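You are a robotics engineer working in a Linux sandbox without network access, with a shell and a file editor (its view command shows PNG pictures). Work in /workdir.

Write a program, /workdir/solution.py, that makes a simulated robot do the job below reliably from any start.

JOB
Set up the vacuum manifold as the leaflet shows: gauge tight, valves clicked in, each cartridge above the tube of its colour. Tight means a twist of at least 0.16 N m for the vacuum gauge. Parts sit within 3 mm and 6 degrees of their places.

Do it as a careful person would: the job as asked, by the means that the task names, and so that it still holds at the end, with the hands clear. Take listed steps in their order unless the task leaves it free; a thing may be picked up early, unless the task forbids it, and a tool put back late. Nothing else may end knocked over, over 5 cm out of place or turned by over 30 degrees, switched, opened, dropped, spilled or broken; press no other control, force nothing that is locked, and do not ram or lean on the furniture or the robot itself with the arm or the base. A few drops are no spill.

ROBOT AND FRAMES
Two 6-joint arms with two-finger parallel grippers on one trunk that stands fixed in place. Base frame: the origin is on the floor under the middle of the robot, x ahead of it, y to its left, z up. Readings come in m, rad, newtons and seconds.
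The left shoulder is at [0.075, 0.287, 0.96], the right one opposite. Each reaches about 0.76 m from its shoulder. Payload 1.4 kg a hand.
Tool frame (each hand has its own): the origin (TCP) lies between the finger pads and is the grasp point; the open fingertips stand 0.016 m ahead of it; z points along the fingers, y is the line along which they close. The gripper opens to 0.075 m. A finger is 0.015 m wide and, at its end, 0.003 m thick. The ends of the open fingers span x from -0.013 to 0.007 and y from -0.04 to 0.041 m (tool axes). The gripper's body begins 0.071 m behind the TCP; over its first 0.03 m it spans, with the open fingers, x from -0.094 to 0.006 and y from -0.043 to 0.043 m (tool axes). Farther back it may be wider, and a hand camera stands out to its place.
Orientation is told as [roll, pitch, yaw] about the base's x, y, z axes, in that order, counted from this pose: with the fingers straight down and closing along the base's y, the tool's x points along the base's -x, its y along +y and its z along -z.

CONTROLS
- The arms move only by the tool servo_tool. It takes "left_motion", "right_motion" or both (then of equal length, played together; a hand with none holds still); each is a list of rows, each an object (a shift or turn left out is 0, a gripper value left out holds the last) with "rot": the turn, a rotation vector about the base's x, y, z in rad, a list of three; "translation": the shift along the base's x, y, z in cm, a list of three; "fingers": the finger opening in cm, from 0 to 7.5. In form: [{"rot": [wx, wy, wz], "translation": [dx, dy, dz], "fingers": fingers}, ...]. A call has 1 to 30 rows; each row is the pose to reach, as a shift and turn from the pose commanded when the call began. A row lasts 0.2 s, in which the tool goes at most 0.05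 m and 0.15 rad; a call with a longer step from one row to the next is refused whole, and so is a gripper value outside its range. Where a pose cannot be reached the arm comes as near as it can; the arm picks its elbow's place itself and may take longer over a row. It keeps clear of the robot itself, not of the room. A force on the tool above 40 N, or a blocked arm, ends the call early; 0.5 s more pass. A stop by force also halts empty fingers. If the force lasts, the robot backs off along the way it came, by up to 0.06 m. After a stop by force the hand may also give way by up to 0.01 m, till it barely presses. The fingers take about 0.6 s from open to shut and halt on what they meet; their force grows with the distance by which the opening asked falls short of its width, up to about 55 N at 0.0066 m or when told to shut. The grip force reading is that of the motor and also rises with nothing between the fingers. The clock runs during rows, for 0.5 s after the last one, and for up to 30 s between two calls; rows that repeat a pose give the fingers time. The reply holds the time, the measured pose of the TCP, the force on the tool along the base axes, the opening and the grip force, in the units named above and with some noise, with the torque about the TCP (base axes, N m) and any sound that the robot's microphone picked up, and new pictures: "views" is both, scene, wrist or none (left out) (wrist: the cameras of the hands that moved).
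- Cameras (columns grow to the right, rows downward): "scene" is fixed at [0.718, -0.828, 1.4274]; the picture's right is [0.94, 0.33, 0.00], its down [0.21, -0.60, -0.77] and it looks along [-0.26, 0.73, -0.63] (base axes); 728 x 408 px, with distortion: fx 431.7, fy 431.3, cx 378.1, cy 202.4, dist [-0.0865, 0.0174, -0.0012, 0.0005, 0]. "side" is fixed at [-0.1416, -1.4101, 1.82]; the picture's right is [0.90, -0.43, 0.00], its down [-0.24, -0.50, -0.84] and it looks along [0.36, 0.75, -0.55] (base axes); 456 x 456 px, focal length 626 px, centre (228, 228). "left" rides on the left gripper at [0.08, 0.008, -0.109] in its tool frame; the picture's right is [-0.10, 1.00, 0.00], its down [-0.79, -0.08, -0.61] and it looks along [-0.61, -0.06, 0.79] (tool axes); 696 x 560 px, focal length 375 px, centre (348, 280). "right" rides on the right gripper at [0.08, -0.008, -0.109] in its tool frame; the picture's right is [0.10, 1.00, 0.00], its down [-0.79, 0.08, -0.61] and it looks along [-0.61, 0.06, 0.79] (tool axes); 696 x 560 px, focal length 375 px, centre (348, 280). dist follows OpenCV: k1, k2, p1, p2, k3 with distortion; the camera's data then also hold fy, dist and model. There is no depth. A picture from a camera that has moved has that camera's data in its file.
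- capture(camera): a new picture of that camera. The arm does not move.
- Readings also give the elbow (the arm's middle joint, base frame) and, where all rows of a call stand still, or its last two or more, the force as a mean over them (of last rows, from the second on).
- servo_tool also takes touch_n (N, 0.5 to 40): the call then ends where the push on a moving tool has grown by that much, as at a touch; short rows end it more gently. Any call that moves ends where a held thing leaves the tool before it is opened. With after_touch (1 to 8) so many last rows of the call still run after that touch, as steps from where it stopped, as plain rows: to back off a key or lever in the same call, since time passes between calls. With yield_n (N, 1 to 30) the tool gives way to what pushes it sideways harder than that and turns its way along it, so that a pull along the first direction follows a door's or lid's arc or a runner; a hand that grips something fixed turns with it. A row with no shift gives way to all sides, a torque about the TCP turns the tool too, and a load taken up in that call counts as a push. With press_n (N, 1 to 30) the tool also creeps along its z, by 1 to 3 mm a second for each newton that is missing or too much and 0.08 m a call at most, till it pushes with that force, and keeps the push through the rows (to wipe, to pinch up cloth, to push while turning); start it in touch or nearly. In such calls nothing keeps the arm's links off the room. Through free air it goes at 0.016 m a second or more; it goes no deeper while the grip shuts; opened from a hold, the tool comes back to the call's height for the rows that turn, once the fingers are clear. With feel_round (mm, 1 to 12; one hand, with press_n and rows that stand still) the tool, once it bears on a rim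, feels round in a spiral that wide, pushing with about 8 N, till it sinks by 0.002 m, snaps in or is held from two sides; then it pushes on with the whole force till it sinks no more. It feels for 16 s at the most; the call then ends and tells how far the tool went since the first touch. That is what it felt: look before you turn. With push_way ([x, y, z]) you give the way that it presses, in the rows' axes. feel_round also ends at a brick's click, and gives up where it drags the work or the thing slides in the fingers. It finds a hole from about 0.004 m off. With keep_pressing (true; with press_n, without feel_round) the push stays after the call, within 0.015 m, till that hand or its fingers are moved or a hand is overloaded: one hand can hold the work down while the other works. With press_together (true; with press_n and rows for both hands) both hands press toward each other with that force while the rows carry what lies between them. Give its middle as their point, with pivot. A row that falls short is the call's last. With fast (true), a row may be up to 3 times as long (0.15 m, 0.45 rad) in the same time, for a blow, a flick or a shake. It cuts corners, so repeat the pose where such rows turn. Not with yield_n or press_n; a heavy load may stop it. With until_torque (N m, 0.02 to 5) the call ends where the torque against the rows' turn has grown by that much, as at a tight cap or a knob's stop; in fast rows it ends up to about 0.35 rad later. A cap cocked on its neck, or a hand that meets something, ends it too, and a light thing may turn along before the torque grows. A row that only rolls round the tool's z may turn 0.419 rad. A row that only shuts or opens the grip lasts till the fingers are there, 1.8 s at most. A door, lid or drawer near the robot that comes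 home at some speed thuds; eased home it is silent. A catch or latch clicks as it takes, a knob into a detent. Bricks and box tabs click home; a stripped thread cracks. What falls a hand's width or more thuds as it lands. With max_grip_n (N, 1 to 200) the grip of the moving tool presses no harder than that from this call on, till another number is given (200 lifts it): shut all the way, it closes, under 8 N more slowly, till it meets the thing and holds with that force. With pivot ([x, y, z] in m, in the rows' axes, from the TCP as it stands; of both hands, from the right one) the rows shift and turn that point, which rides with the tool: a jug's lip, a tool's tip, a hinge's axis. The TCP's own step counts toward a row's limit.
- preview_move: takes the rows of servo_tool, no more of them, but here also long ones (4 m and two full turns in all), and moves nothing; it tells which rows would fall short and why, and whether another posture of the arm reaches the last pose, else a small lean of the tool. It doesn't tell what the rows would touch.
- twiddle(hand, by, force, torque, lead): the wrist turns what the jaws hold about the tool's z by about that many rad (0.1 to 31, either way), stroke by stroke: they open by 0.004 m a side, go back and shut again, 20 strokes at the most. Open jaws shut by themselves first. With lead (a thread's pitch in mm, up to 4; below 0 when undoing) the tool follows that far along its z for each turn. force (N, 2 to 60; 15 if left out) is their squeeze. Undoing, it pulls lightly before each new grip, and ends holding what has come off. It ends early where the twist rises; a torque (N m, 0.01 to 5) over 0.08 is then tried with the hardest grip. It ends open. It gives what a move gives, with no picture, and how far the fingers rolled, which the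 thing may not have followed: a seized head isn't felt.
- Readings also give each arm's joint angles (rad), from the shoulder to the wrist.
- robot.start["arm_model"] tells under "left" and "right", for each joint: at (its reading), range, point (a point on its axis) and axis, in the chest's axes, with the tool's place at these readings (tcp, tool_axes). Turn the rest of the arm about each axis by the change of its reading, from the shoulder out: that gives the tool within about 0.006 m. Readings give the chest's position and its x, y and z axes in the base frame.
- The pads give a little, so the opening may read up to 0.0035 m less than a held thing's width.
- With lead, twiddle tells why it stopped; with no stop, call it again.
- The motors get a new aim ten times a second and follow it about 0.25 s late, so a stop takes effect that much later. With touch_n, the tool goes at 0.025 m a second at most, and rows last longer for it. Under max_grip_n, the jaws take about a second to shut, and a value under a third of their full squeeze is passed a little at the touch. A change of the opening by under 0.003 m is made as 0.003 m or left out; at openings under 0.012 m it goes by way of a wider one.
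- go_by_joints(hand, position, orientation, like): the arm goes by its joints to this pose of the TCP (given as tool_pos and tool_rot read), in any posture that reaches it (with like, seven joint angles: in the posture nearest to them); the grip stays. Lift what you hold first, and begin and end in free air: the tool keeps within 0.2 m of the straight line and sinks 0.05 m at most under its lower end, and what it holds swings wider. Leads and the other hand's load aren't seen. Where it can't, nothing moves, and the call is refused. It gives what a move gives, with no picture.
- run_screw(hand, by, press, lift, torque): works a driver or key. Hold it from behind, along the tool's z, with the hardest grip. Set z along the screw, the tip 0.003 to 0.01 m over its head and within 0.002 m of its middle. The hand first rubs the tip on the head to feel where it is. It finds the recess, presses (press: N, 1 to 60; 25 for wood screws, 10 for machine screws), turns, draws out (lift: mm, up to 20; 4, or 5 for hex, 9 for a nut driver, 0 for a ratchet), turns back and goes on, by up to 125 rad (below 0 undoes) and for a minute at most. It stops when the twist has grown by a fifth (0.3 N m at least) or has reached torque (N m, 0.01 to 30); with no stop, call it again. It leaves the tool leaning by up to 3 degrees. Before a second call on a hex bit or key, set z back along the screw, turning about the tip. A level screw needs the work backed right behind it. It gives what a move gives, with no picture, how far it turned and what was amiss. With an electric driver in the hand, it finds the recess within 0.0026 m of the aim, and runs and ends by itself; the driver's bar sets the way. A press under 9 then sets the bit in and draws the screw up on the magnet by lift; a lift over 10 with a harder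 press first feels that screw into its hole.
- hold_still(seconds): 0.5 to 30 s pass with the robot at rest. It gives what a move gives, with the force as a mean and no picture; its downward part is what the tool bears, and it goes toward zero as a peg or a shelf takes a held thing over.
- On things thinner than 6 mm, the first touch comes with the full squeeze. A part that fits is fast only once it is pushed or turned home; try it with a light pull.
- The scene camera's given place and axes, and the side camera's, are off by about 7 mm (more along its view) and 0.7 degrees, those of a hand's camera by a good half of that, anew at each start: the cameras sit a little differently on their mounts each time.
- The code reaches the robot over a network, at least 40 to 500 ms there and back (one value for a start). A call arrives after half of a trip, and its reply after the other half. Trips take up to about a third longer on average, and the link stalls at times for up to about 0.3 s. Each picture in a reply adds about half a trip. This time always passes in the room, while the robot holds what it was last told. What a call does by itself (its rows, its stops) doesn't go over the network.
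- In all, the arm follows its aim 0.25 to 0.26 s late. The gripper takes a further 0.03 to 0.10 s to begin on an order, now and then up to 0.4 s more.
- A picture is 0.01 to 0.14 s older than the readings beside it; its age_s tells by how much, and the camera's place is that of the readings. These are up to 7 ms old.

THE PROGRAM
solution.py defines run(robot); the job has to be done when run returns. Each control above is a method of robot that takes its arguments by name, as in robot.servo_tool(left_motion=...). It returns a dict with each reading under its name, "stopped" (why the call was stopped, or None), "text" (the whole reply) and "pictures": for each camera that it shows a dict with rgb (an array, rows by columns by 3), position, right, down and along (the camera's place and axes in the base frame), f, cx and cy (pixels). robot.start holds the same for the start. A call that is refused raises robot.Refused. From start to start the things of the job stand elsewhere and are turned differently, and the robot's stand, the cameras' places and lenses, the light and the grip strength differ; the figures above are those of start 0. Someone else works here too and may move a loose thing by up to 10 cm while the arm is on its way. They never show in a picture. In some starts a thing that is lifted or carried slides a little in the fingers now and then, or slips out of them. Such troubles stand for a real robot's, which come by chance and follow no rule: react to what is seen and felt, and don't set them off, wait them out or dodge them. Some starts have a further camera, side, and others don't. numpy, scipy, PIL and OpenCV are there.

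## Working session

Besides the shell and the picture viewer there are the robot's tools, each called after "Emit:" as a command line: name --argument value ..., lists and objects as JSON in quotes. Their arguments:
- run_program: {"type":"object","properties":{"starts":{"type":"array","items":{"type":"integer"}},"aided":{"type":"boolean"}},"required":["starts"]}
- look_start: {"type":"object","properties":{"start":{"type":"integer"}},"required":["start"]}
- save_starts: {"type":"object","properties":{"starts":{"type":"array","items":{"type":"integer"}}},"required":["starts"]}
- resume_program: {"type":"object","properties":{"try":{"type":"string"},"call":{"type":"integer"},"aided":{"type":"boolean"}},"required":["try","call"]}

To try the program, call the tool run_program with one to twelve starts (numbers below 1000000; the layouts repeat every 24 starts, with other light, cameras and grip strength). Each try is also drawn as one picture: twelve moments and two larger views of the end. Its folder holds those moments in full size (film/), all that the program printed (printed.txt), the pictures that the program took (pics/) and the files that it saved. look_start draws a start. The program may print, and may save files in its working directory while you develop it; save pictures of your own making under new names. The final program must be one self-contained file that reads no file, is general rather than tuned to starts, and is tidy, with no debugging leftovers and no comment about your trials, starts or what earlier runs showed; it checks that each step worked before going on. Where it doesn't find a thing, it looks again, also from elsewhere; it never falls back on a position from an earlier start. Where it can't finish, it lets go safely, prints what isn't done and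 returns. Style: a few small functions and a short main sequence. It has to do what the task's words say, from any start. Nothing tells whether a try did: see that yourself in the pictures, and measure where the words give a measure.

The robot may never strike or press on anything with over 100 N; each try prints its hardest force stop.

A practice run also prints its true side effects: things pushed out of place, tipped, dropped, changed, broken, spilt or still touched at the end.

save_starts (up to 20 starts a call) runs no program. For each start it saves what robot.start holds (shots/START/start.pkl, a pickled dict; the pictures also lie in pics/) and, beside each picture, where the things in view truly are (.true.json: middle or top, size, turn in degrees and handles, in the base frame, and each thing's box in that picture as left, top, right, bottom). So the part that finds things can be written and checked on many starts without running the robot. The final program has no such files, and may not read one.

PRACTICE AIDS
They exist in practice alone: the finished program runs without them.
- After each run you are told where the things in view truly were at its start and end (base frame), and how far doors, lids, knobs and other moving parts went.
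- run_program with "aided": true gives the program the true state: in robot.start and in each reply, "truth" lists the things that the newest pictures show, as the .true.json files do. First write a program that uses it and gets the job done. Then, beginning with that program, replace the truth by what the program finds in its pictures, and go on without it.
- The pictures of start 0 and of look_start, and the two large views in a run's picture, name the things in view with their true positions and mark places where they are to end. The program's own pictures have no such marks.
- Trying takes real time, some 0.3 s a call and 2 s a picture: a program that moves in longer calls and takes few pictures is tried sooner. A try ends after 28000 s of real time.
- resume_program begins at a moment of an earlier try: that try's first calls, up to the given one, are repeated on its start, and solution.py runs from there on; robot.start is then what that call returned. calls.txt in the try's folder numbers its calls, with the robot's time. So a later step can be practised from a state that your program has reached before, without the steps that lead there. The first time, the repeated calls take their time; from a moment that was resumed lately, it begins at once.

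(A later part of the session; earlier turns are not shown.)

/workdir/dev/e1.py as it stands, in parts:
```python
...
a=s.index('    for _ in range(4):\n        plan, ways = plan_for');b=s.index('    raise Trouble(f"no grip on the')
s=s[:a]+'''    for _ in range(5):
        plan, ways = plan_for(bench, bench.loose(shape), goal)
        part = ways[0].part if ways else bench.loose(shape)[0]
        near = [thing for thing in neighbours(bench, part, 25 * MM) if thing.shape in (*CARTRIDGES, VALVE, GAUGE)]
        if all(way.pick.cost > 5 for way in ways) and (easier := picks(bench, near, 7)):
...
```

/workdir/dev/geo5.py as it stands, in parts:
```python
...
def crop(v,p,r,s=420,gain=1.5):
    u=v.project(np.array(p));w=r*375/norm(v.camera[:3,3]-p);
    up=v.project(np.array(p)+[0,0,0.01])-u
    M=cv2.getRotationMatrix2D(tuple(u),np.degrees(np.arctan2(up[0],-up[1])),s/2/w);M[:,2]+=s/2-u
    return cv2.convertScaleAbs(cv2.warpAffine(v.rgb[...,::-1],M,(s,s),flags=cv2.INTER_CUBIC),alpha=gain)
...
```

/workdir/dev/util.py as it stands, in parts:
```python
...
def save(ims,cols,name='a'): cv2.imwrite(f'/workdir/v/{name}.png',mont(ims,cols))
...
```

Emit:
run_program --starts '[193,194,199,200,201,202,205,207,208,211,212,214]'

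```text
start 193: the program ran to its end; ended at 2204 s after 884 calls; force stops 0; side effects: none; picture: runs/046_start193/film.png
truly, at the start (base frame, m): collection rack middle [0.326, 0.049, 0.786], turned -83.0 degrees; manifold cover middle [0.531, 0.324, 0.765], turned -78.0 degrees; collection tube middle [0.445, -0.34, 0.783], turned -90.0 degrees; sorbent cartridge middle [0.333, -0.296, 0.748], turned 92.0 degrees; collection tube middle [0.445, -0.22, 0.783], turned -90.0 degrees; sorbent cartridge middle [0.342, -0.399, 0.748], turned -180.0 degrees; collection tube middle [0.445, -0.38, 0.783], turned -90.0 degrees; sorbent cartridge middle [0.385, -0.432, 0.748], turned -74.0 degrees; collection tube middle [0.445, -0.26, 0.783], turned -90.0 degrees; sorbent cartridge middle [0.337, -0.193, 0.748], turned 150.0 degrees; collection tube middle [0.445, -0.3, 0.783], turned -90.0 degrees; sorbent cartridge middle [0.539, -0.252, 0.748], turned 155.0 degrees; vacuum gauge middle [0.308, 0.282, 0.755], turned 52.0 degrees; flow valve middle [0.324, -0.257, 0.747], turned 0.0 degrees; flow valve middle [0.47, -0.436, 0.747], turned -118.0 degrees; flow valve middle [0.34, -0.459, 0.747], turned -138.0 degrees
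truly, at the end (base frame, m): collection rack middle [0.448, 0.002, 0.797], turned -91.0 degrees; manifold cover middle [0.448, 0.003, 0.848], turned -90.0 degrees; collection tube middle [0.449, 0.062, 0.794], turned -87.0 degrees; sorbent cartridge middle [0.448, 0.063, 0.922], turned 70.0 degrees; collection tube middle [0.448, 0.032, 0.794], turned -60.0 degrees; sorbent cartridge middle [0.448, 0.034, 0.922], turned 109.0 degrees; collection tube middle [0.449, 0.002, 0.794], turned -31.0 degrees; sorbent cartridge middle [0.448, 0.004, 0.922], turned 90.0 degrees; collection tube middle [0.447, -0.028, 0.794], turned -77.0 degrees; sorbent cartridge middle [0.448, -0.026, 0.922], turned 135.0 degrees; collection tube middle [0.448, -0.058, 0.794], turned -47.0 degrees; sorbent cartridge middle [0.448, -0.056, 0.922], turned 135.0 degrees; vacuum gauge middle [0.448, -0.107, 0.879], turned -58.0 degrees; flow valve middle [0.448, 0.003, 0.881], turned 128.0 degrees; flow valve middle [0.448, 0.033, 0.881], turned -47.0 degrees; flow valve middle [0.448, 0.063, 0.881], turned 142.0 degrees
assemble: the valve isn't where it was
assemble: the purple cartridge isn't where it was
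assemble: the purple cartridge lies badly in the hand

start 194: the program ran to its end; ended at 2328 s after 899 calls; force stops 0; side effects: none; picture: runs/046_start194/film.png
truly, at the start (base frame, m): collection rack middle [0.343, 0.085, 0.786], turned -85.0 degrees; manifold cover middle [0.495, 0.45, 0.765], turned -152.0 degrees; collection tube middle [0.448, -0.292, 0.783], turned -73.0 degrees; sorbent cartridge middle [0.585, 0.049, 0.748], turned 58.0 degrees; collection tube middle [0.414, -0.177, 0.783], turned -73.0 degrees; sorbent cartridge middle [0.576, -0.104, 0.748], turned -170.0 degrees; collection tube middle [0.46, -0.331, 0.783], turned -73.0 degrees; sorbent cartridge middle [0.266, -0.027, 0.748], turned 2.0 degrees; collection tube middle [0.425, -0.216, 0.783], turned -73.0 degrees; sorbent cartridge middle [0.527, -0.372, 0.748], turned 151.0 degrees; collection tube middle [0.437, -0.254, 0.783], turned -73.0 degrees; sorbent cartridge middle [0.566, -0.336, 0.748], turned -149.0 degrees; vacuum gauge middle [0.365, 0.283, 0.755], turned 142.0 degrees; flow valve middle [0.272, 0.069, 0.747], turned -76.0 degrees; flow valve middle [0.583, -0.183, 0.747], turned -127.0 degrees; flow valve middle [0.336, -0.093, 0.747], turned -133.0 degrees
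truly, at the end (base frame, m): collection rack middle [0.447, 0.095, 0.797], turned -91.0 degrees; manifold cover middle [0.447, 0.096, 0.848], turned -91.0 degrees; collection tube middle [0.448, 0.155, 0.794], turned -28.0 degrees; sorbent cartridge middle [0.449, 0.156, 0.922], turned 1.0 degrees; collection tube middle [0.448, 0.125, 0.794], turned -4.0 degrees; sorbent cartridge middle [0.448, 0.126, 0.922], turned 150.0 degrees; collection tube middle [0.447, 0.095, 0.794], turned -32.0 degrees; sorbent cartridge middle [0.447, 0.096, 0.922], turned 100.0 degrees; collection tube middle [0.445, 0.065, 0.794], turned -60.0 degrees; sorbent cartridge middle [0.446, 0.067, 0.922], turned 160.0 degrees; collection tube middle [0.445, 0.035, 0.794], turned -33.0 degrees; sorbent cartridge middle [0.446, 0.037, 0.922], turned -177.0 degrees; vacuum gauge middle [0.445, -0.014, 0.879], turned 117.0 degrees; flow valve middle [0.449, 0.156, 0.881], turned 68.0 degrees; flow valve middle [0.447, 0.096, 0.881], turned 152.0 degrees; flow valve middle [0.447, 0.066, 0.881], turned 151.0 degrees
assemble: something holds the right arm back
assemble: something holds the right arm back

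start 199: the program ran to its end; ended at 2258 s after 863 calls; force stops 0; side effects: none; picture: runs/046_start199/film.png
truly, at the start (base frame, m): collection rack middle [0.448, 0.135, 0.786], turned -89.0 degrees; manifold cover middle [0.567, 0.405, 0.765], turned -30.0 degrees; collection tube middle [0.545, -0.24, 0.783], turned -90.0 degrees; sorbent cartridge middle [0.403, -0.27, 0.748], turned 16.0 degrees; collection tube middle [0.545, -0.12, 0.783], turned -90.0 degrees; sorbent cartridge middle [0.421, -0.209, 0.748], turned 4.0 degrees; collection tube middle [0.545, -0.28, 0.783], turned -90.0 degrees; sorbent cartridge middle [0.44, -0.221, 0.756], turned 62.0 degrees; collection tube middle [0.545, -0.16, 0.783], turned -90.0 degrees; sorbent cartridge middle [0.426, -0.348, 0.748], turned 177.0 degrees; collection tube middle [0.545, -0.2, 0.783], turned -90.0 degrees; sorbent cartridge middle [0.487, -0.343, 0.748], turned -64.0 degrees; vacuum gauge middle [0.369, 0.29, 0.755], turned 19.0 degrees; flow valve middle [0.372, -0.172, 0.747], turned -168.0 degrees; flow valve middle [0.452, -0.064, 0.747], turned 165.0 degrees; flow valve middle [0.424, -0.043, 0.747], turned 53.0 degrees
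truly, at the end (base frame, m): collection rack middle [0.542, 0.1, 0.797], turned -90.0 degrees; manifold cover middle [0.542, 0.1, 0.848], turned -90.0 degrees; collection tube middle [0.541, 0.16, 0.794], turned -27.0 degrees; sorbent cartridge middle [0.541, 0.16, 0.922], turned -170.0 degrees; collection tube middle [0.541, 0.13, 0.794], turned -78.0 degrees; sorbent cartridge middle [0.542, 0.13, 0.922], turned 153.0 degrees; collection tube middle [0.541, 0.1, 0.794], turned -69.0 degrees; sorbent cartridge middle [0.542, 0.1, 0.922], turned 25.0 degrees; collection tube middle [0.541, 0.07, 0.794], turned -76.0 degrees; sorbent cartridge middle [0.542, 0.07, 0.922], turned 67.0 degrees; collection tube middle [0.541, 0.04, 0.794], turned -97.0 degrees; sorbent cartridge middle [0.542, 0.04, 0.922], turned -166.0 degrees; vacuum gauge middle [0.543, -0.01, 0.879], turned -63.0 degrees; flow valve middle [0.542, 0.13, 0.881], turned -133.0 degrees; flow valve middle [0.543, 0.04, 0.881], turned 138.0 degrees; flow valve middle [0.542, 0.16, 0.881], turned 67.0 degrees
assemble: the rack isn't where it was
assemble: the green cartridge isn't where it was

start 200: the program ran to its end; ended at 2121 s after 850 calls; force stops 0; side effects: none; picture: runs/046_start200/film.png
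truly, at the start (base frame, m): collection rack middle [0.361, 0.065, 0.786], turned -89.0 degrees; manifold cover middle [0.422, 0.364, 0.765], turned -62.0 degrees; collection tube middle [0.495, -0.29, 0.783], turned -90.0 degrees; sorbent cartridge middle [0.594, 0.084, 0.748], turned 127.0 degrees; collection tube middle [0.495, -0.17, 0.783], turned -90.0 degrees; sorbent cartridge middle [0.423, -0.12, 0.748], turned 108.0 degrees; collection tube middle [0.495, -0.33, 0.783], turned -90.0 degrees; sorbent cartridge middle [0.598, -0.181, 0.748], turned 37.0 degrees; collection tube middle [0.495, -0.21, 0.783], turned -90.0 degrees; sorbent cartridge middle [0.369, -0.328, 0.748], turned -135.0 degrees; collection tube middle [0.495, -0.25, 0.783], turned -90.0 degrees; sorbent cartridge middle [0.584, -0.05, 0.748], turned -175.0 degrees; vacuum gauge middle [0.623, 0.152, 0.755], turned 38.0 degrees; flow valve middle [0.523, -0.411, 0.747], turned 172.0 degrees; flow valve middle [0.346, -0.281, 0.747], turned 7.0 degrees; flow valve middle [0.619, -0.121, 0.747], turned 59.0 degrees
truly, at the end (base frame, m): collection rack middle [0.497, 0.048, 0.797], turned -91.0 degrees; manifold cover middle [0.498, 0.048, 0.848], turned -91.0 degrees; collection tube middle [0.498, 0.108, 0.794], turned -14.0 degrees; sorbent cartridge middle [0.498, 0.107, 0.922], turned -4.0 degrees; collection tube middle [0.497, 0.078, 0.794], turned -46.0 degrees; sorbent cartridge middle [0.498, 0.078, 0.922], turned 84.0 degrees; collection tube middle [0.497, 0.049, 0.794], turned -45.0 degrees; sorbent cartridge middle [0.498, 0.048, 0.922], turned 129.0 degrees; collection tube middle [0.496, 0.018, 0.794], turned 30.0 degrees; sorbent cartridge middle [0.497, 0.018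, 0.922], turned 57.0 degrees; collection tube middle [0.496, -0.012, 0.794], turned -77.0 degrees; sorbent cartridge middle [0.497, -0.012, 0.922], turned 175.0 degrees; vacuum gauge middle [0.497, -0.062, 0.879], turned -15.0 degrees; flow valve middle [0.497, 0.018, 0.881], turned 128.0 degrees; flow valve middle [0.497, -0.012, 0.881], turned -175.0 degrees; flow valve middle [0.499, 0.108, 0.881], turned 165.0 degrees
assemble: the yellow cartridge isn't where it was
assemble: something holds the left arm back

start 201: the program ran to its end; ended at 2119 s after 844 calls; force stops 0; side effects: none; picture: runs/046_start201/film.png
truly, at the start (base frame, m): collection rack middle [0.341, 0.036, 0.786], turned -89.0 degrees; manifold cover middle [0.476, 0.345, 0.765], turned -173.0 degrees; collection tube middle [0.445, -0.34, 0.783], turned -90.0 degrees; sorbent cartridge middle [0.297, -0.189, 0.748], turned -42.0 degrees; collection tube middle [0.445, -0.22, 0.783], turned -90.0 degrees; sorbent cartridge middle [0.303, -0.272, 0.748], turned -26.0 degrees; collection tube middle [0.445, -0.38, 0.783], turned -90.0 degrees; sorbent cartridge middle [0.362, -0.174, 0.748], turned 126.0 degrees; collection tube middle [0.445, -0.26, 0.783], turned -90.0 degrees; sorbent cartridge middle [0.431, -0.458, 0.748], turned 124.0 degrees; collection tube middle [0.445, -0.3, 0.783], turned -90.0 degrees; sorbent cartridge middle [0.571, -0.218, 0.748], turned -29.0 degrees; vacuum gauge middle [0.549, 0.22, 0.755], turned 179.0 degrees; flow valve middle [0.554, -0.177, 0.747], turned 95.0 degrees; flow valve middle [0.388, -0.443, 0.747], turned 26.0 degrees; flow valve middle [0.358, -0.353, 0.747], turned 74.0 degrees
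truly, at the end (base frame, m): collection rack middle [0.449, 0.001, 0.797], turned -91.0 degrees; manifold cover middle [0.449, 0.002, 0.848], turned -90.0 degrees; collection tube middle [0.45, 0.06, 0.794], turned -77.0 degrees; sorbent cartridge middle [0.449, 0.062, 0.922], turned 97.0 degrees; collection tube middle [0.45, 0.03, 0.794], turned -76.0 degrees; sorbent cartridge middle [0.449, 0.032, 0.922], turned 138.0 degrees; collection tube middle [0.449, 0.001, 0.794], turned -10.0 degrees; sorbent cartridge middle [0.448, 0.002, 0.922], turned 76.0 degrees; collection tube middle [0.448, -0.029, 0.794], turned -46.0 degrees; sorbent cartridge middle [0.448, -0.028, 0.922], turned 89.0 degrees; collection tube middle [0.449, -0.059, 0.794], turned -62.0 degrees; sorbent cartridge middle [0.448, -0.058, 0.922], turned -138.0 degrees; vacuum gauge middle [0.448, -0.108, 0.879], turned 158.0 degrees; flow valve middle [0.449, 0.002, 0.881], turned 147.0 degrees; flow valve middle [0.449, 0.062, 0.881], turned -170.0 degrees; flow valve middle [0.448, -0.058, 0.881], turned -171.0 degrees
assemble: the valve lies otherwise than it seemed
assemble: the tank lies otherwise than it seemed

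start 202: the program ran to its end; ended at 2214 s after 887 calls; force stops 0; side effects: none; picture: runs/046_start202/film.png
truly, at the start (base frame, m): collection rack middle [0.381, 0.114, 0.786], turned -96.0 degrees; manifold cover middle [0.537, 0.405, 0.765], turned -93.0 degrees; collection tube middle [0.495, -0.24, 0.783], turned -90.0 degrees; sorbent cartridge middle [0.61, -0.104, 0.748], turned -25.0 degrees; collection tube middle [0.495, -0.12, 0.783], turned -90.0 degrees; sorbent cartridge middle [0.366, -0.142, 0.748], turned -41.0 degrees; collection tube middle [0.495, -0.28, 0.783], turned -90.0 degrees; sorbent cartridge middle [0.632, -0.178, 0.748], turned 13.0 degrees; collection tube middle [0.495, -0.16, 0.783], turned -90.0 degrees; sorbent cartridge middle [0.404, -0.049, 0.748], turned -45.0 degrees; collection tube middle [0.495, -0.2, 0.783], turned -90.0 degrees; sorbent cartridge middle [0.404, -0.356, 0.748], turned 0.0 degrees; vacuum gauge middle [0.397, 0.381, 0.755], turned -71.0 degrees; flow valve middle [0.496, -0.331, 0.747], turned 158.0 degrees; flow valve middle [0.637, 0.086, 0.747], turned -24.0 degrees; flow valve middle [0.593, -0.364, 0.747], turned 9.0 degrees
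truly, at the end (base frame, m): collection rack middle [0.489, 0.097, 0.797], turned -85.0 degrees; manifold cover middle [0.491, 0.097, 0.848], turned -86.0 degrees; collection tube middle [0.483, 0.157, 0.794], turned -23.0 degrees; sorbent cartridge middle [0.486, 0.157, 0.922], turned 147.0 degrees; collection tube middle [0.486, 0.127, 0.794], turned -54.0 degrees; sorbent cartridge middle [0.488, 0.127, 0.922], turned -110.0 degrees; collection tube middle [0.489, 0.097, 0.794], turned -27.0 degrees; sorbent cartridge middle [0.49, 0.097, 0.922], turned 121.0 degrees; collection tube middle [0.491, 0.068, 0.794], turned -54.0 degrees; sorbent cartridge middle [0.493, 0.067, 0.922], turned 147.0 degrees; collection tube middle [0.494, 0.038, 0.794], turned -56.0 degrees; sorbent cartridge middle [0.495, 0.038, 0.922], turned 80.0 degrees; vacuum gauge middle [0.499, -0.012, 0.879], turned -117.0 degrees; flow valve middle [0.493, 0.067, 0.881], turned 150.0 degrees; flow valve middle [0.491, 0.097, 0.881], turned -133.0 degrees; flow valve middle [0.488, 0.127, 0.881], turned -176.0 degrees
assemble: the valve isn't where it was
assemble: the cover isn't where it was

start 205: the program ran to its end; ended at 2188 s after 837 calls; force stops 0; side effects: none; picture: runs/046_start205/film.png
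truly, at the start (base frame, m): collection rack middle [0.327, 0.188, 0.786], turned -80.0 degrees; manifold cover middle [0.506, 0.41, 0.765], turned -110.0 degrees; collection tube middle [0.479, -0.229, 0.783], turned -82.0 degrees; sorbent cartridge middle [0.637, 0.077, 0.748], turned 166.0 degrees; collection tube middle [0.463, -0.111, 0.783], turned -82.0 degrees; sorbent cartridge middle [0.276, -0.163, 0.748], turned 54.0 degrees; collection tube middle [0.485, -0.269, 0.783], turned -82.0 degrees; sorbent cartridge middle [0.616, -0.012, 0.748], turned -142.0 degrees; collection tube middle [0.468, -0.15, 0.783], turned -82.0 degrees; sorbent cartridge middle [0.459, -0.354, 0.748], turned -18.0 degrees; collection tube middle [0.474, -0.19, 0.783], turned -82.0 degrees; sorbent cartridge middle [0.586, -0.17, 0.748], turned -46.0 degrees; vacuum gauge middle [0.355, 0.365, 0.755], turned 32.0 degrees; flow valve middle [0.378, -0.116, 0.747], turned 101.0 degrees; flow valve middle [0.312, -0.326, 0.747], turned -127.0 degrees; flow valve middle [0.59, -0.314, 0.747], turned 68.0 degrees
truly, at the end (base frame, m): collection rack middle [0.445, 0.1, 0.797], turned -90.0 degrees; manifold cover middle [0.445, 0.101, 0.848], turned -91.0 degrees; collection tube middle [0.446, 0.16, 0.794], turned -15.0 degrees; sorbent cartridge middle [0.446, 0.161, 0.922], turned 13.0 degrees; collection tube middle [0.446, 0.13, 0.794], turned -105.0 degrees; sorbent cartridge middle [0.445, 0.131, 0.922], turned 123.0 degrees; collection tube middle [0.446, 0.1, 0.794], turned -27.0 degrees; sorbent cartridge middle [0.445, 0.101, 0.922], turned -150.0 degrees; collection tube middle [0.445, 0.069, 0.794], turned -33.0 degrees; sorbent cartridge middle [0.445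, 0.071, 0.922], turned 106.0 degrees; collection tube middle [0.445, 0.04, 0.794], turned -75.0 degrees; sorbent cartridge middle [0.445, 0.042, 0.922], turned 48.0 degrees; vacuum gauge middle [0.444, -0.009, 0.879], turned -4.0 degrees; flow valve middle [0.445, 0.041, 0.881], turned -141.0 degrees; flow valve middle [0.446, 0.161, 0.881], turned -137.0 degrees; flow valve middle [0.446, 0.131, 0.881], turned -137.0 degrees
assemble: the rack isn't where it was

start 207: the program ran to its end; ended at 1958 s after 789 calls; force stops 0; side effects: none; picture: runs/046_start207/film.png
truly, at the start (base frame, m): collection rack middle [0.343, 0.138, 0.786], turned -86.0 degrees; manifold cover middle [0.522, 0.43, 0.765], turned 23.0 degrees; collection tube middle [0.445, -0.24, 0.783], turned -90.0 degrees; sorbent cartridge middle [0.531, 0.066, 0.748], turned -162.0 degrees; collection tube middle [0.445, -0.12, 0.783], turned -90.0 degrees; sorbent cartridge middle [0.507, -0.312, 0.748], turned 89.0 degrees; collection tube middle [0.445, -0.28, 0.783], turned -90.0 degrees; sorbent cartridge middle [0.605, 0.009, 0.748], turned -56.0 degrees; collection tube middle [0.445, -0.16, 0.783], turned -90.0 degrees; sorbent cartridge middle [0.343, -0.247, 0.748], turned 9.0 degrees; collection tube middle [0.445, -0.2, 0.783], turned -90.0 degrees; sorbent cartridge middle [0.537, -0.095, 0.748], turned 177.0 degrees; vacuum gauge middle [0.337, 0.451, 0.755], turned 118.0 degrees; flow valve middle [0.583, -0.223, 0.747], turned 138.0 degrees; flow valve middle [0.3, -0.058, 0.747], turned 3.0 degrees; flow valve middle [0.418, -0.37, 0.747], turned 45.0 degrees
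truly, at the end (base frame, m): collection rack middle [0.448, 0.099, 0.797], turned -90.0 degrees; manifold cover middle [0.448, 0.1, 0.848], turned -90.0 degrees; collection tube middle [0.448, 0.159, 0.794], turned -33.0 degrees; sorbent cartridge middle [0.448, 0.16, 0.922], turned -14.0 degrees; collection tube middle [0.448, 0.128, 0.794], turned -106.0 degrees; sorbent cartridge middle [0.448, 0.131, 0.922], turned 111.0 degrees; collection tube middle [0.448, 0.099, 0.794], turned -30.0 degrees; sorbent cartridge middle [0.448, 0.101, 0.922], turned 97.0 degrees; collection tube middle [0.449, 0.069, 0.794], turned -31.0 degrees; sorbent cartridge middle [0.448, 0.071, 0.922], turned 108.0 degrees; collection tube middle [0.448, 0.039, 0.794], turned -62.0 degrees; sorbent cartridge middle [0.448, 0.041, 0.922], turned 161.0 degrees; vacuum gauge middle [0.448, -0.01, 0.879], turned -30.0 degrees; flow valve middle [0.448, 0.07, 0.881], turned 166.0 degrees; flow valve middle [0.448, 0.04, 0.881], turned -173.0 degrees; flow valve middle [0.448, 0.13, 0.881], turned -148.0 degrees
assemble: the valve lies otherwise than it seemed
assemble: the purple cartridge lies badly in the hand

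start 208: the program ran to its end; ended at 2021 s after 703 calls; force stops 0; side effects: none; picture: runs/046_start208/film.png
truly, at the start (base frame, m): collection rack middle [0.312, 0.008, 0.786], turned 88.0 degrees; manifold cover middle [0.525, 0.255, 0.765], turned 83.0 degrees; collection tube middle [0.445, -0.39, 0.783], turned -90.0 degrees; sorbent cartridge middle [0.318, -0.384, 0.748], turned 4.0 degrees; collection tube middle [0.445, -0.27, 0.783], turned -90.0 degrees; sorbent cartridge middle [0.537, -0.313, 0.748], turned 10.0 degrees; collection tube middle [0.445, -0.43, 0.783], turned -90.0 degrees; sorbent cartridge middle [0.413, -0.493, 0.748], turned -160.0 degrees; collection tube middle [0.445, -0.31, 0.783], turned -90.0 degrees; sorbent cartridge middle [0.319, -0.452, 0.748], turned 82.0 degrees; collection tube middle [0.445, -0.35, 0.783], turned -90.0 degrees; sorbent cartridge middle [0.341, -0.498, 0.748], turned 120.0 degrees; vacuum gauge middle [0.393, 0.169, 0.755], turned 6.0 degrees; flow valve middle [0.553, -0.47, 0.747], turned -78.0 degrees; flow valve middle [0.339, -0.344, 0.747], turned -54.0 degrees; flow valve middle [0.314, -0.279, 0.747], turned 79.0 degrees
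truly, at the end (base frame, m): collection rack middle [0.448, -0.048, 0.797], turned 90.0 degrees; manifold cover middle [0.448, -0.047, 0.848], turned -90.0 degrees; collection tube middle [0.448, 0.012, 0.794], turned -31.0 degrees; sorbent cartridge middle [0.448, 0.013, 0.922], turned 102.0 degrees; collection tube middle [0.448, -0.018, 0.794], turned -90.0 degrees; sorbent cartridge middle [0.448, -0.016, 0.922], turned 113.0 degrees; collection tube middle [0.448, -0.048, 0.794], turned -31.0 degrees; sorbent cartridge middle [0.448, -0.046, 0.922], turned 29.0 degrees; collection tube middle [0.447, -0.078, 0.794], turned -61.0 degrees; sorbent cartridge middle [0.448, -0.076, 0.922], turned 90.0 degrees; collection tube middle [0.447, -0.108, 0.794], turned -32.0 degrees; sorbent cartridge middle [0.448, -0.106, 0.922], turned 89.0 degrees; vacuum gauge middle [0.447, -0.157, 0.879], turned -16.0 degrees; flow valve middle [0.449, 0.013, 0.881], turned 141.0 degrees; flow valve middle [0.448, -0.047, 0.881], turned 129.0 degrees; flow valve middle [0.448, -0.017, 0.881], turned 162.0 degrees

start 211: the program ran to its end; ended at 2225 s after 800 calls; force stops 0; side effects: none; picture: runs/046_start211/film.png
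truly, at the start (base frame, m): collection rack middle [0.365, 0.086, 0.786], turned -87.0 degrees; manifold cover middle [0.562, 0.429, 0.765], turned -88.0 degrees; collection tube middle [0.454, -0.278, 0.783], turned -107.0 degrees; sorbent cartridge middle [0.642, -0.192, 0.748], turned -167.0 degrees; collection tube middle [0.489, -0.163, 0.783], turned -107.0 degrees; sorbent cartridge middle [0.339, -0.163, 0.748], turned 101.0 degrees; collection tube middle [0.443, -0.316, 0.783], turned -107.0 degrees; sorbent cartridge middle [0.612, 0.003, 0.748], turned -72.0 degrees; collection tube middle [0.477, -0.201, 0.783], turned -107.0 degrees; sorbent cartridge middle [0.466, -0.37, 0.748], turned -88.0 degrees; collection tube middle [0.466, -0.239, 0.783], turned -107.0 degrees; sorbent cartridge middle [0.622, -0.221, 0.754], turned -99.0 degrees; vacuum gauge middle [0.443, 0.443, 0.755], turned 51.0 degrees; flow valve middle [0.588, -0.325, 0.747], turned 73.0 degrees; flow valve middle [0.376, -0.205, 0.747], turned 82.0 degrees; flow valve middle [0.643, -0.06, 0.747], turned -35.0 degrees
truly, at the end (base frame, m): collection rack middle [0.495, 0.096, 0.797], turned -90.0 degrees; manifold cover middle [0.496, 0.095, 0.848], turned -90.0 degrees; collection tube middle [0.494, 0.156, 0.794], turned -41.0 degrees; sorbent cartridge middle [0.495, 0.155, 0.922], turned 170.0 degrees; collection tube middle [0.495, 0.126, 0.794], turned -134.0 degrees; sorbent cartridge middle [0.495, 0.125, 0.922], turned 87.0 degrees; collection tube middle [0.495, 0.095, 0.794], turned -59.0 degrees; sorbent cartridge middle [0.495, 0.095, 0.922], turned 94.0 degrees; collection tube middle [0.495, 0.066, 0.794], turned -165.0 degrees; sorbent cartridge middle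 [0.496, 0.065, 0.922], turned 98.0 degrees; collection tube middle [0.495, 0.035, 0.794], turned -107.0 degrees; sorbent cartridge middle [0.496, 0.035, 0.922], turned -163.0 degrees; vacuum gauge middle [0.496, -0.015, 0.879], turned -33.0 degrees; flow valve middle [0.496, 0.125, 0.881], turned -180.0 degrees; flow valve middle [0.496, 0.035, 0.881], turned 18.0 degrees; flow valve middle [0.496, 0.095, 0.881], turned -113.0 degrees
assemble: something holds the right arm back
assemble: the purple cartridge isn't where it was
assemble: the tank lies otherwise than it seemed

start 212: the program ran to its end; ended at 2376 s after 890 calls; force stops 0; side effects: none; picture: runs/046_start212/film.png
truly, at the start (base frame, m): collection rack middle [0.377, 0.041, 0.786], turned 82.0 degrees; manifold cover middle [0.703, 0.329, 0.765], turned -156.0 degrees; collection tube middle [0.502, -0.357, 0.783], turned -91.0 degrees; sorbent cartridge middle [0.491, -0.477, 0.748], turned 103.0 degrees; collection tube middle [0.504, -0.237, 0.783], turned -91.0 degrees; sorbent cartridge middle [0.406, -0.458, 0.748], turned -42.0 degrees; collection tube middle [0.501, -0.397, 0.783], turned -91.0 degrees; sorbent cartridge middle [0.638, -0.035, 0.748], turned -176.0 degrees; collection tube middle [0.503, -0.277, 0.783], turned -91.0 degrees; sorbent cartridge middle [0.339, -0.354, 0.748], turned -70.0 degrees; collection tube middle [0.502, -0.317, 0.783], turned -91.0 degrees; sorbent cartridge middle [0.599, -0.119, 0.748], turned -29.0 degrees; vacuum gauge middle [0.634, 0.152, 0.755], turned -110.0 degrees; flow valve middle [0.349, -0.254, 0.747], turned -29.0 degrees; flow valve middle [0.372, -0.205, 0.747], turned -76.0 degrees; flow valve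 middle [0.567, -0.182, 0.747], turned 177.0 degrees
truly, at the end (base frame, m): collection rack middle [0.492, 0.0, 0.797], turned 90.0 degrees; manifold cover middle [0.493, 0.0, 0.848], turned -90.0 degrees; collection tube middle [0.492, 0.06, 0.794], turned -55.0 degrees; sorbent cartridge middle [0.492, 0.06, 0.922], turned 165.0 degrees; collection tube middle [0.492, 0.029, 0.794], turned -44.0 degrees; sorbent cartridge middle [0.493, 0.03, 0.922], turned 84.0 degrees; collection tube middle [0.493, 0.0, 0.794], turned -30.0 degrees; sorbent cartridge middle [0.493, 0.0, 0.922], turned 122.0 degrees; collection tube middle [0.493, -0.03, 0.794], turned -90.0 degrees; sorbent cartridge middle [0.493, -0.03, 0.922], turned 80.0 degrees; collection tube middle [0.493, -0.061, 0.794], turned -60.0 degrees; sorbent cartridge middle [0.493, -0.06, 0.922], turned -164.0 degrees; vacuum gauge middle [0.494, -0.11, 0.879], turned -117.0 degrees; flow valve middle [0.493, 0.0, 0.881], turned 149.0 degrees; flow valve middle [0.493, 0.03, 0.881], turned -60.0 degrees; flow valve middle [0.493, -0.03, 0.881], turned 179.0 degrees
assemble: the cover isn't where it was
assemble: the green cartridge isn't where it was

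start 214: the program ran to its end; ended at 2466 s after 974 calls; force stops 0; side effects: none; picture: runs/046_start214/film.png
truly, at the start (base frame, m): collection rack middle [0.435, 0.036, 0.786], turned -92.0 degrees; manifold cover middle [0.627, 0.315, 0.765], turned -79.0 degrees; collection tube middle [0.551, -0.341, 0.783], turned -90.0 degrees; sorbent cartridge middle [0.444, -0.307, 0.748], turned -141.0 degrees; collection tube middle [0.551, -0.221, 0.783], turned -90.0 degrees; sorbent cartridge middle [0.453, -0.263, 0.748], turned -169.0 degrees; collection tube middle [0.55, -0.381, 0.783], turned -90.0 degrees; sorbent cartridge middle [0.683, -0.293, 0.748], turned 60.0 degrees; collection tube middle [0.551, -0.261, 0.783], turned -90.0 degrees; sorbent cartridge middle [0.661, 0.071, 0.748], turned 166.0 degrees; collection tube middle [0.551, -0.301, 0.783], turned -90.0 degrees; sorbent cartridge middle [0.596, -0.439, 0.756], turned -11.0 degrees; vacuum gauge middle [0.467, 0.203, 0.755], turned 122.0 degrees; flow valve middle [0.366, 0.007, 0.747], turned -98.0 degrees; flow valve middle [0.377, -0.162, 0.747], turned -98.0 degrees; flow valve middle [0.66, 0.009, 0.747], turned 138.0 degrees
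truly, at the end (base frame, m): collection rack middle [0.54, 0.003, 0.797], turned -89.0 degrees; manifold cover middle [0.541, 0.004, 0.848], turned -89.0 degrees; collection tube middle [0.539, 0.063, 0.794], turned -13.0 degrees; sorbent cartridge middle [0.54, 0.064, 0.922], turned 175.0 degrees; collection tube middle [0.54, 0.033, 0.794], turned -42.0 degrees; sorbent cartridge middle [0.54, 0.034, 0.922], turned 114.0 degrees; collection tube middle [0.54, 0.003, 0.794], turned -46.0 degrees; sorbent cartridge middle [0.541, 0.004, 0.922], turned 86.0 degrees; collection tube middle [0.54, -0.027, 0.794], turned -57.0 degrees; sorbent cartridge middle [0.541, -0.026, 0.922], turned 131.0 degrees; collection tube middle [0.541, -0.057, 0.794], turned -76.0 degrees; sorbent cartridge middle [0.542, -0.056, 0.922], turned 128.0 degrees; vacuum gauge middle [0.542, -0.106, 0.879], turned 115.0 degrees; flow valve middle [0.541, 0.004, 0.881], turned -138.0 degrees; flow valve middle [0.541, 0.034, 0.881], turned -32.0 degrees; flow valve middle [0.542, -0.056, 0.881], turned 5.0 degrees
assemble: the valve had to be swept nearer
assemble: the green cartridge isn't where it was
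```

```bash
cd /workdir; cp solution.py solution_046.py.bak; python3 - <<'E'
from PIL import Image, ImageDraw
import glob
runs=sorted(glob.glob('runs/046_start*'))
im=Image.new('RGB',(4*420,3*330))
for i,r in enumerate(runs):
    f=sorted(glob.glob(r+'/film/*.png'))[-1];p=Image.open(f).convert('RGB');w,h=p.size
    p=p.crop((int(w*.22),0,int(w*.82),int(h*.84))).resize((420,330),Image.LANCZOS);ImageDraw.Draw(p).text((4,4),r[5:],fill=(255,255,0))
    im.paste(p,((i%4)*420,(i//4)*330))
im.save('v/a.png');print(w,h)
E
grep -c "" runs/046_*/printed.txt; grep -lE "Not done|given up" runs/046_*/printed.txt
```

```text
640 400
runs/046_start193/printed.txt:3
runs/046_start194/printed.txt:2
runs/046_start199/printed.txt:2
runs/046_start200/printed.txt:2
runs/046_start201/printed.txt:2
runs/046_start202/printed.txt:2
runs/046_start205/printed.txt:1
runs/046_start207/printed.txt:2
runs/046_start208/printed.txt:0
runs/046_start211/printed.txt:3
runs/046_start212/printed.txt:2
runs/046_start214/printed.txt:2
```

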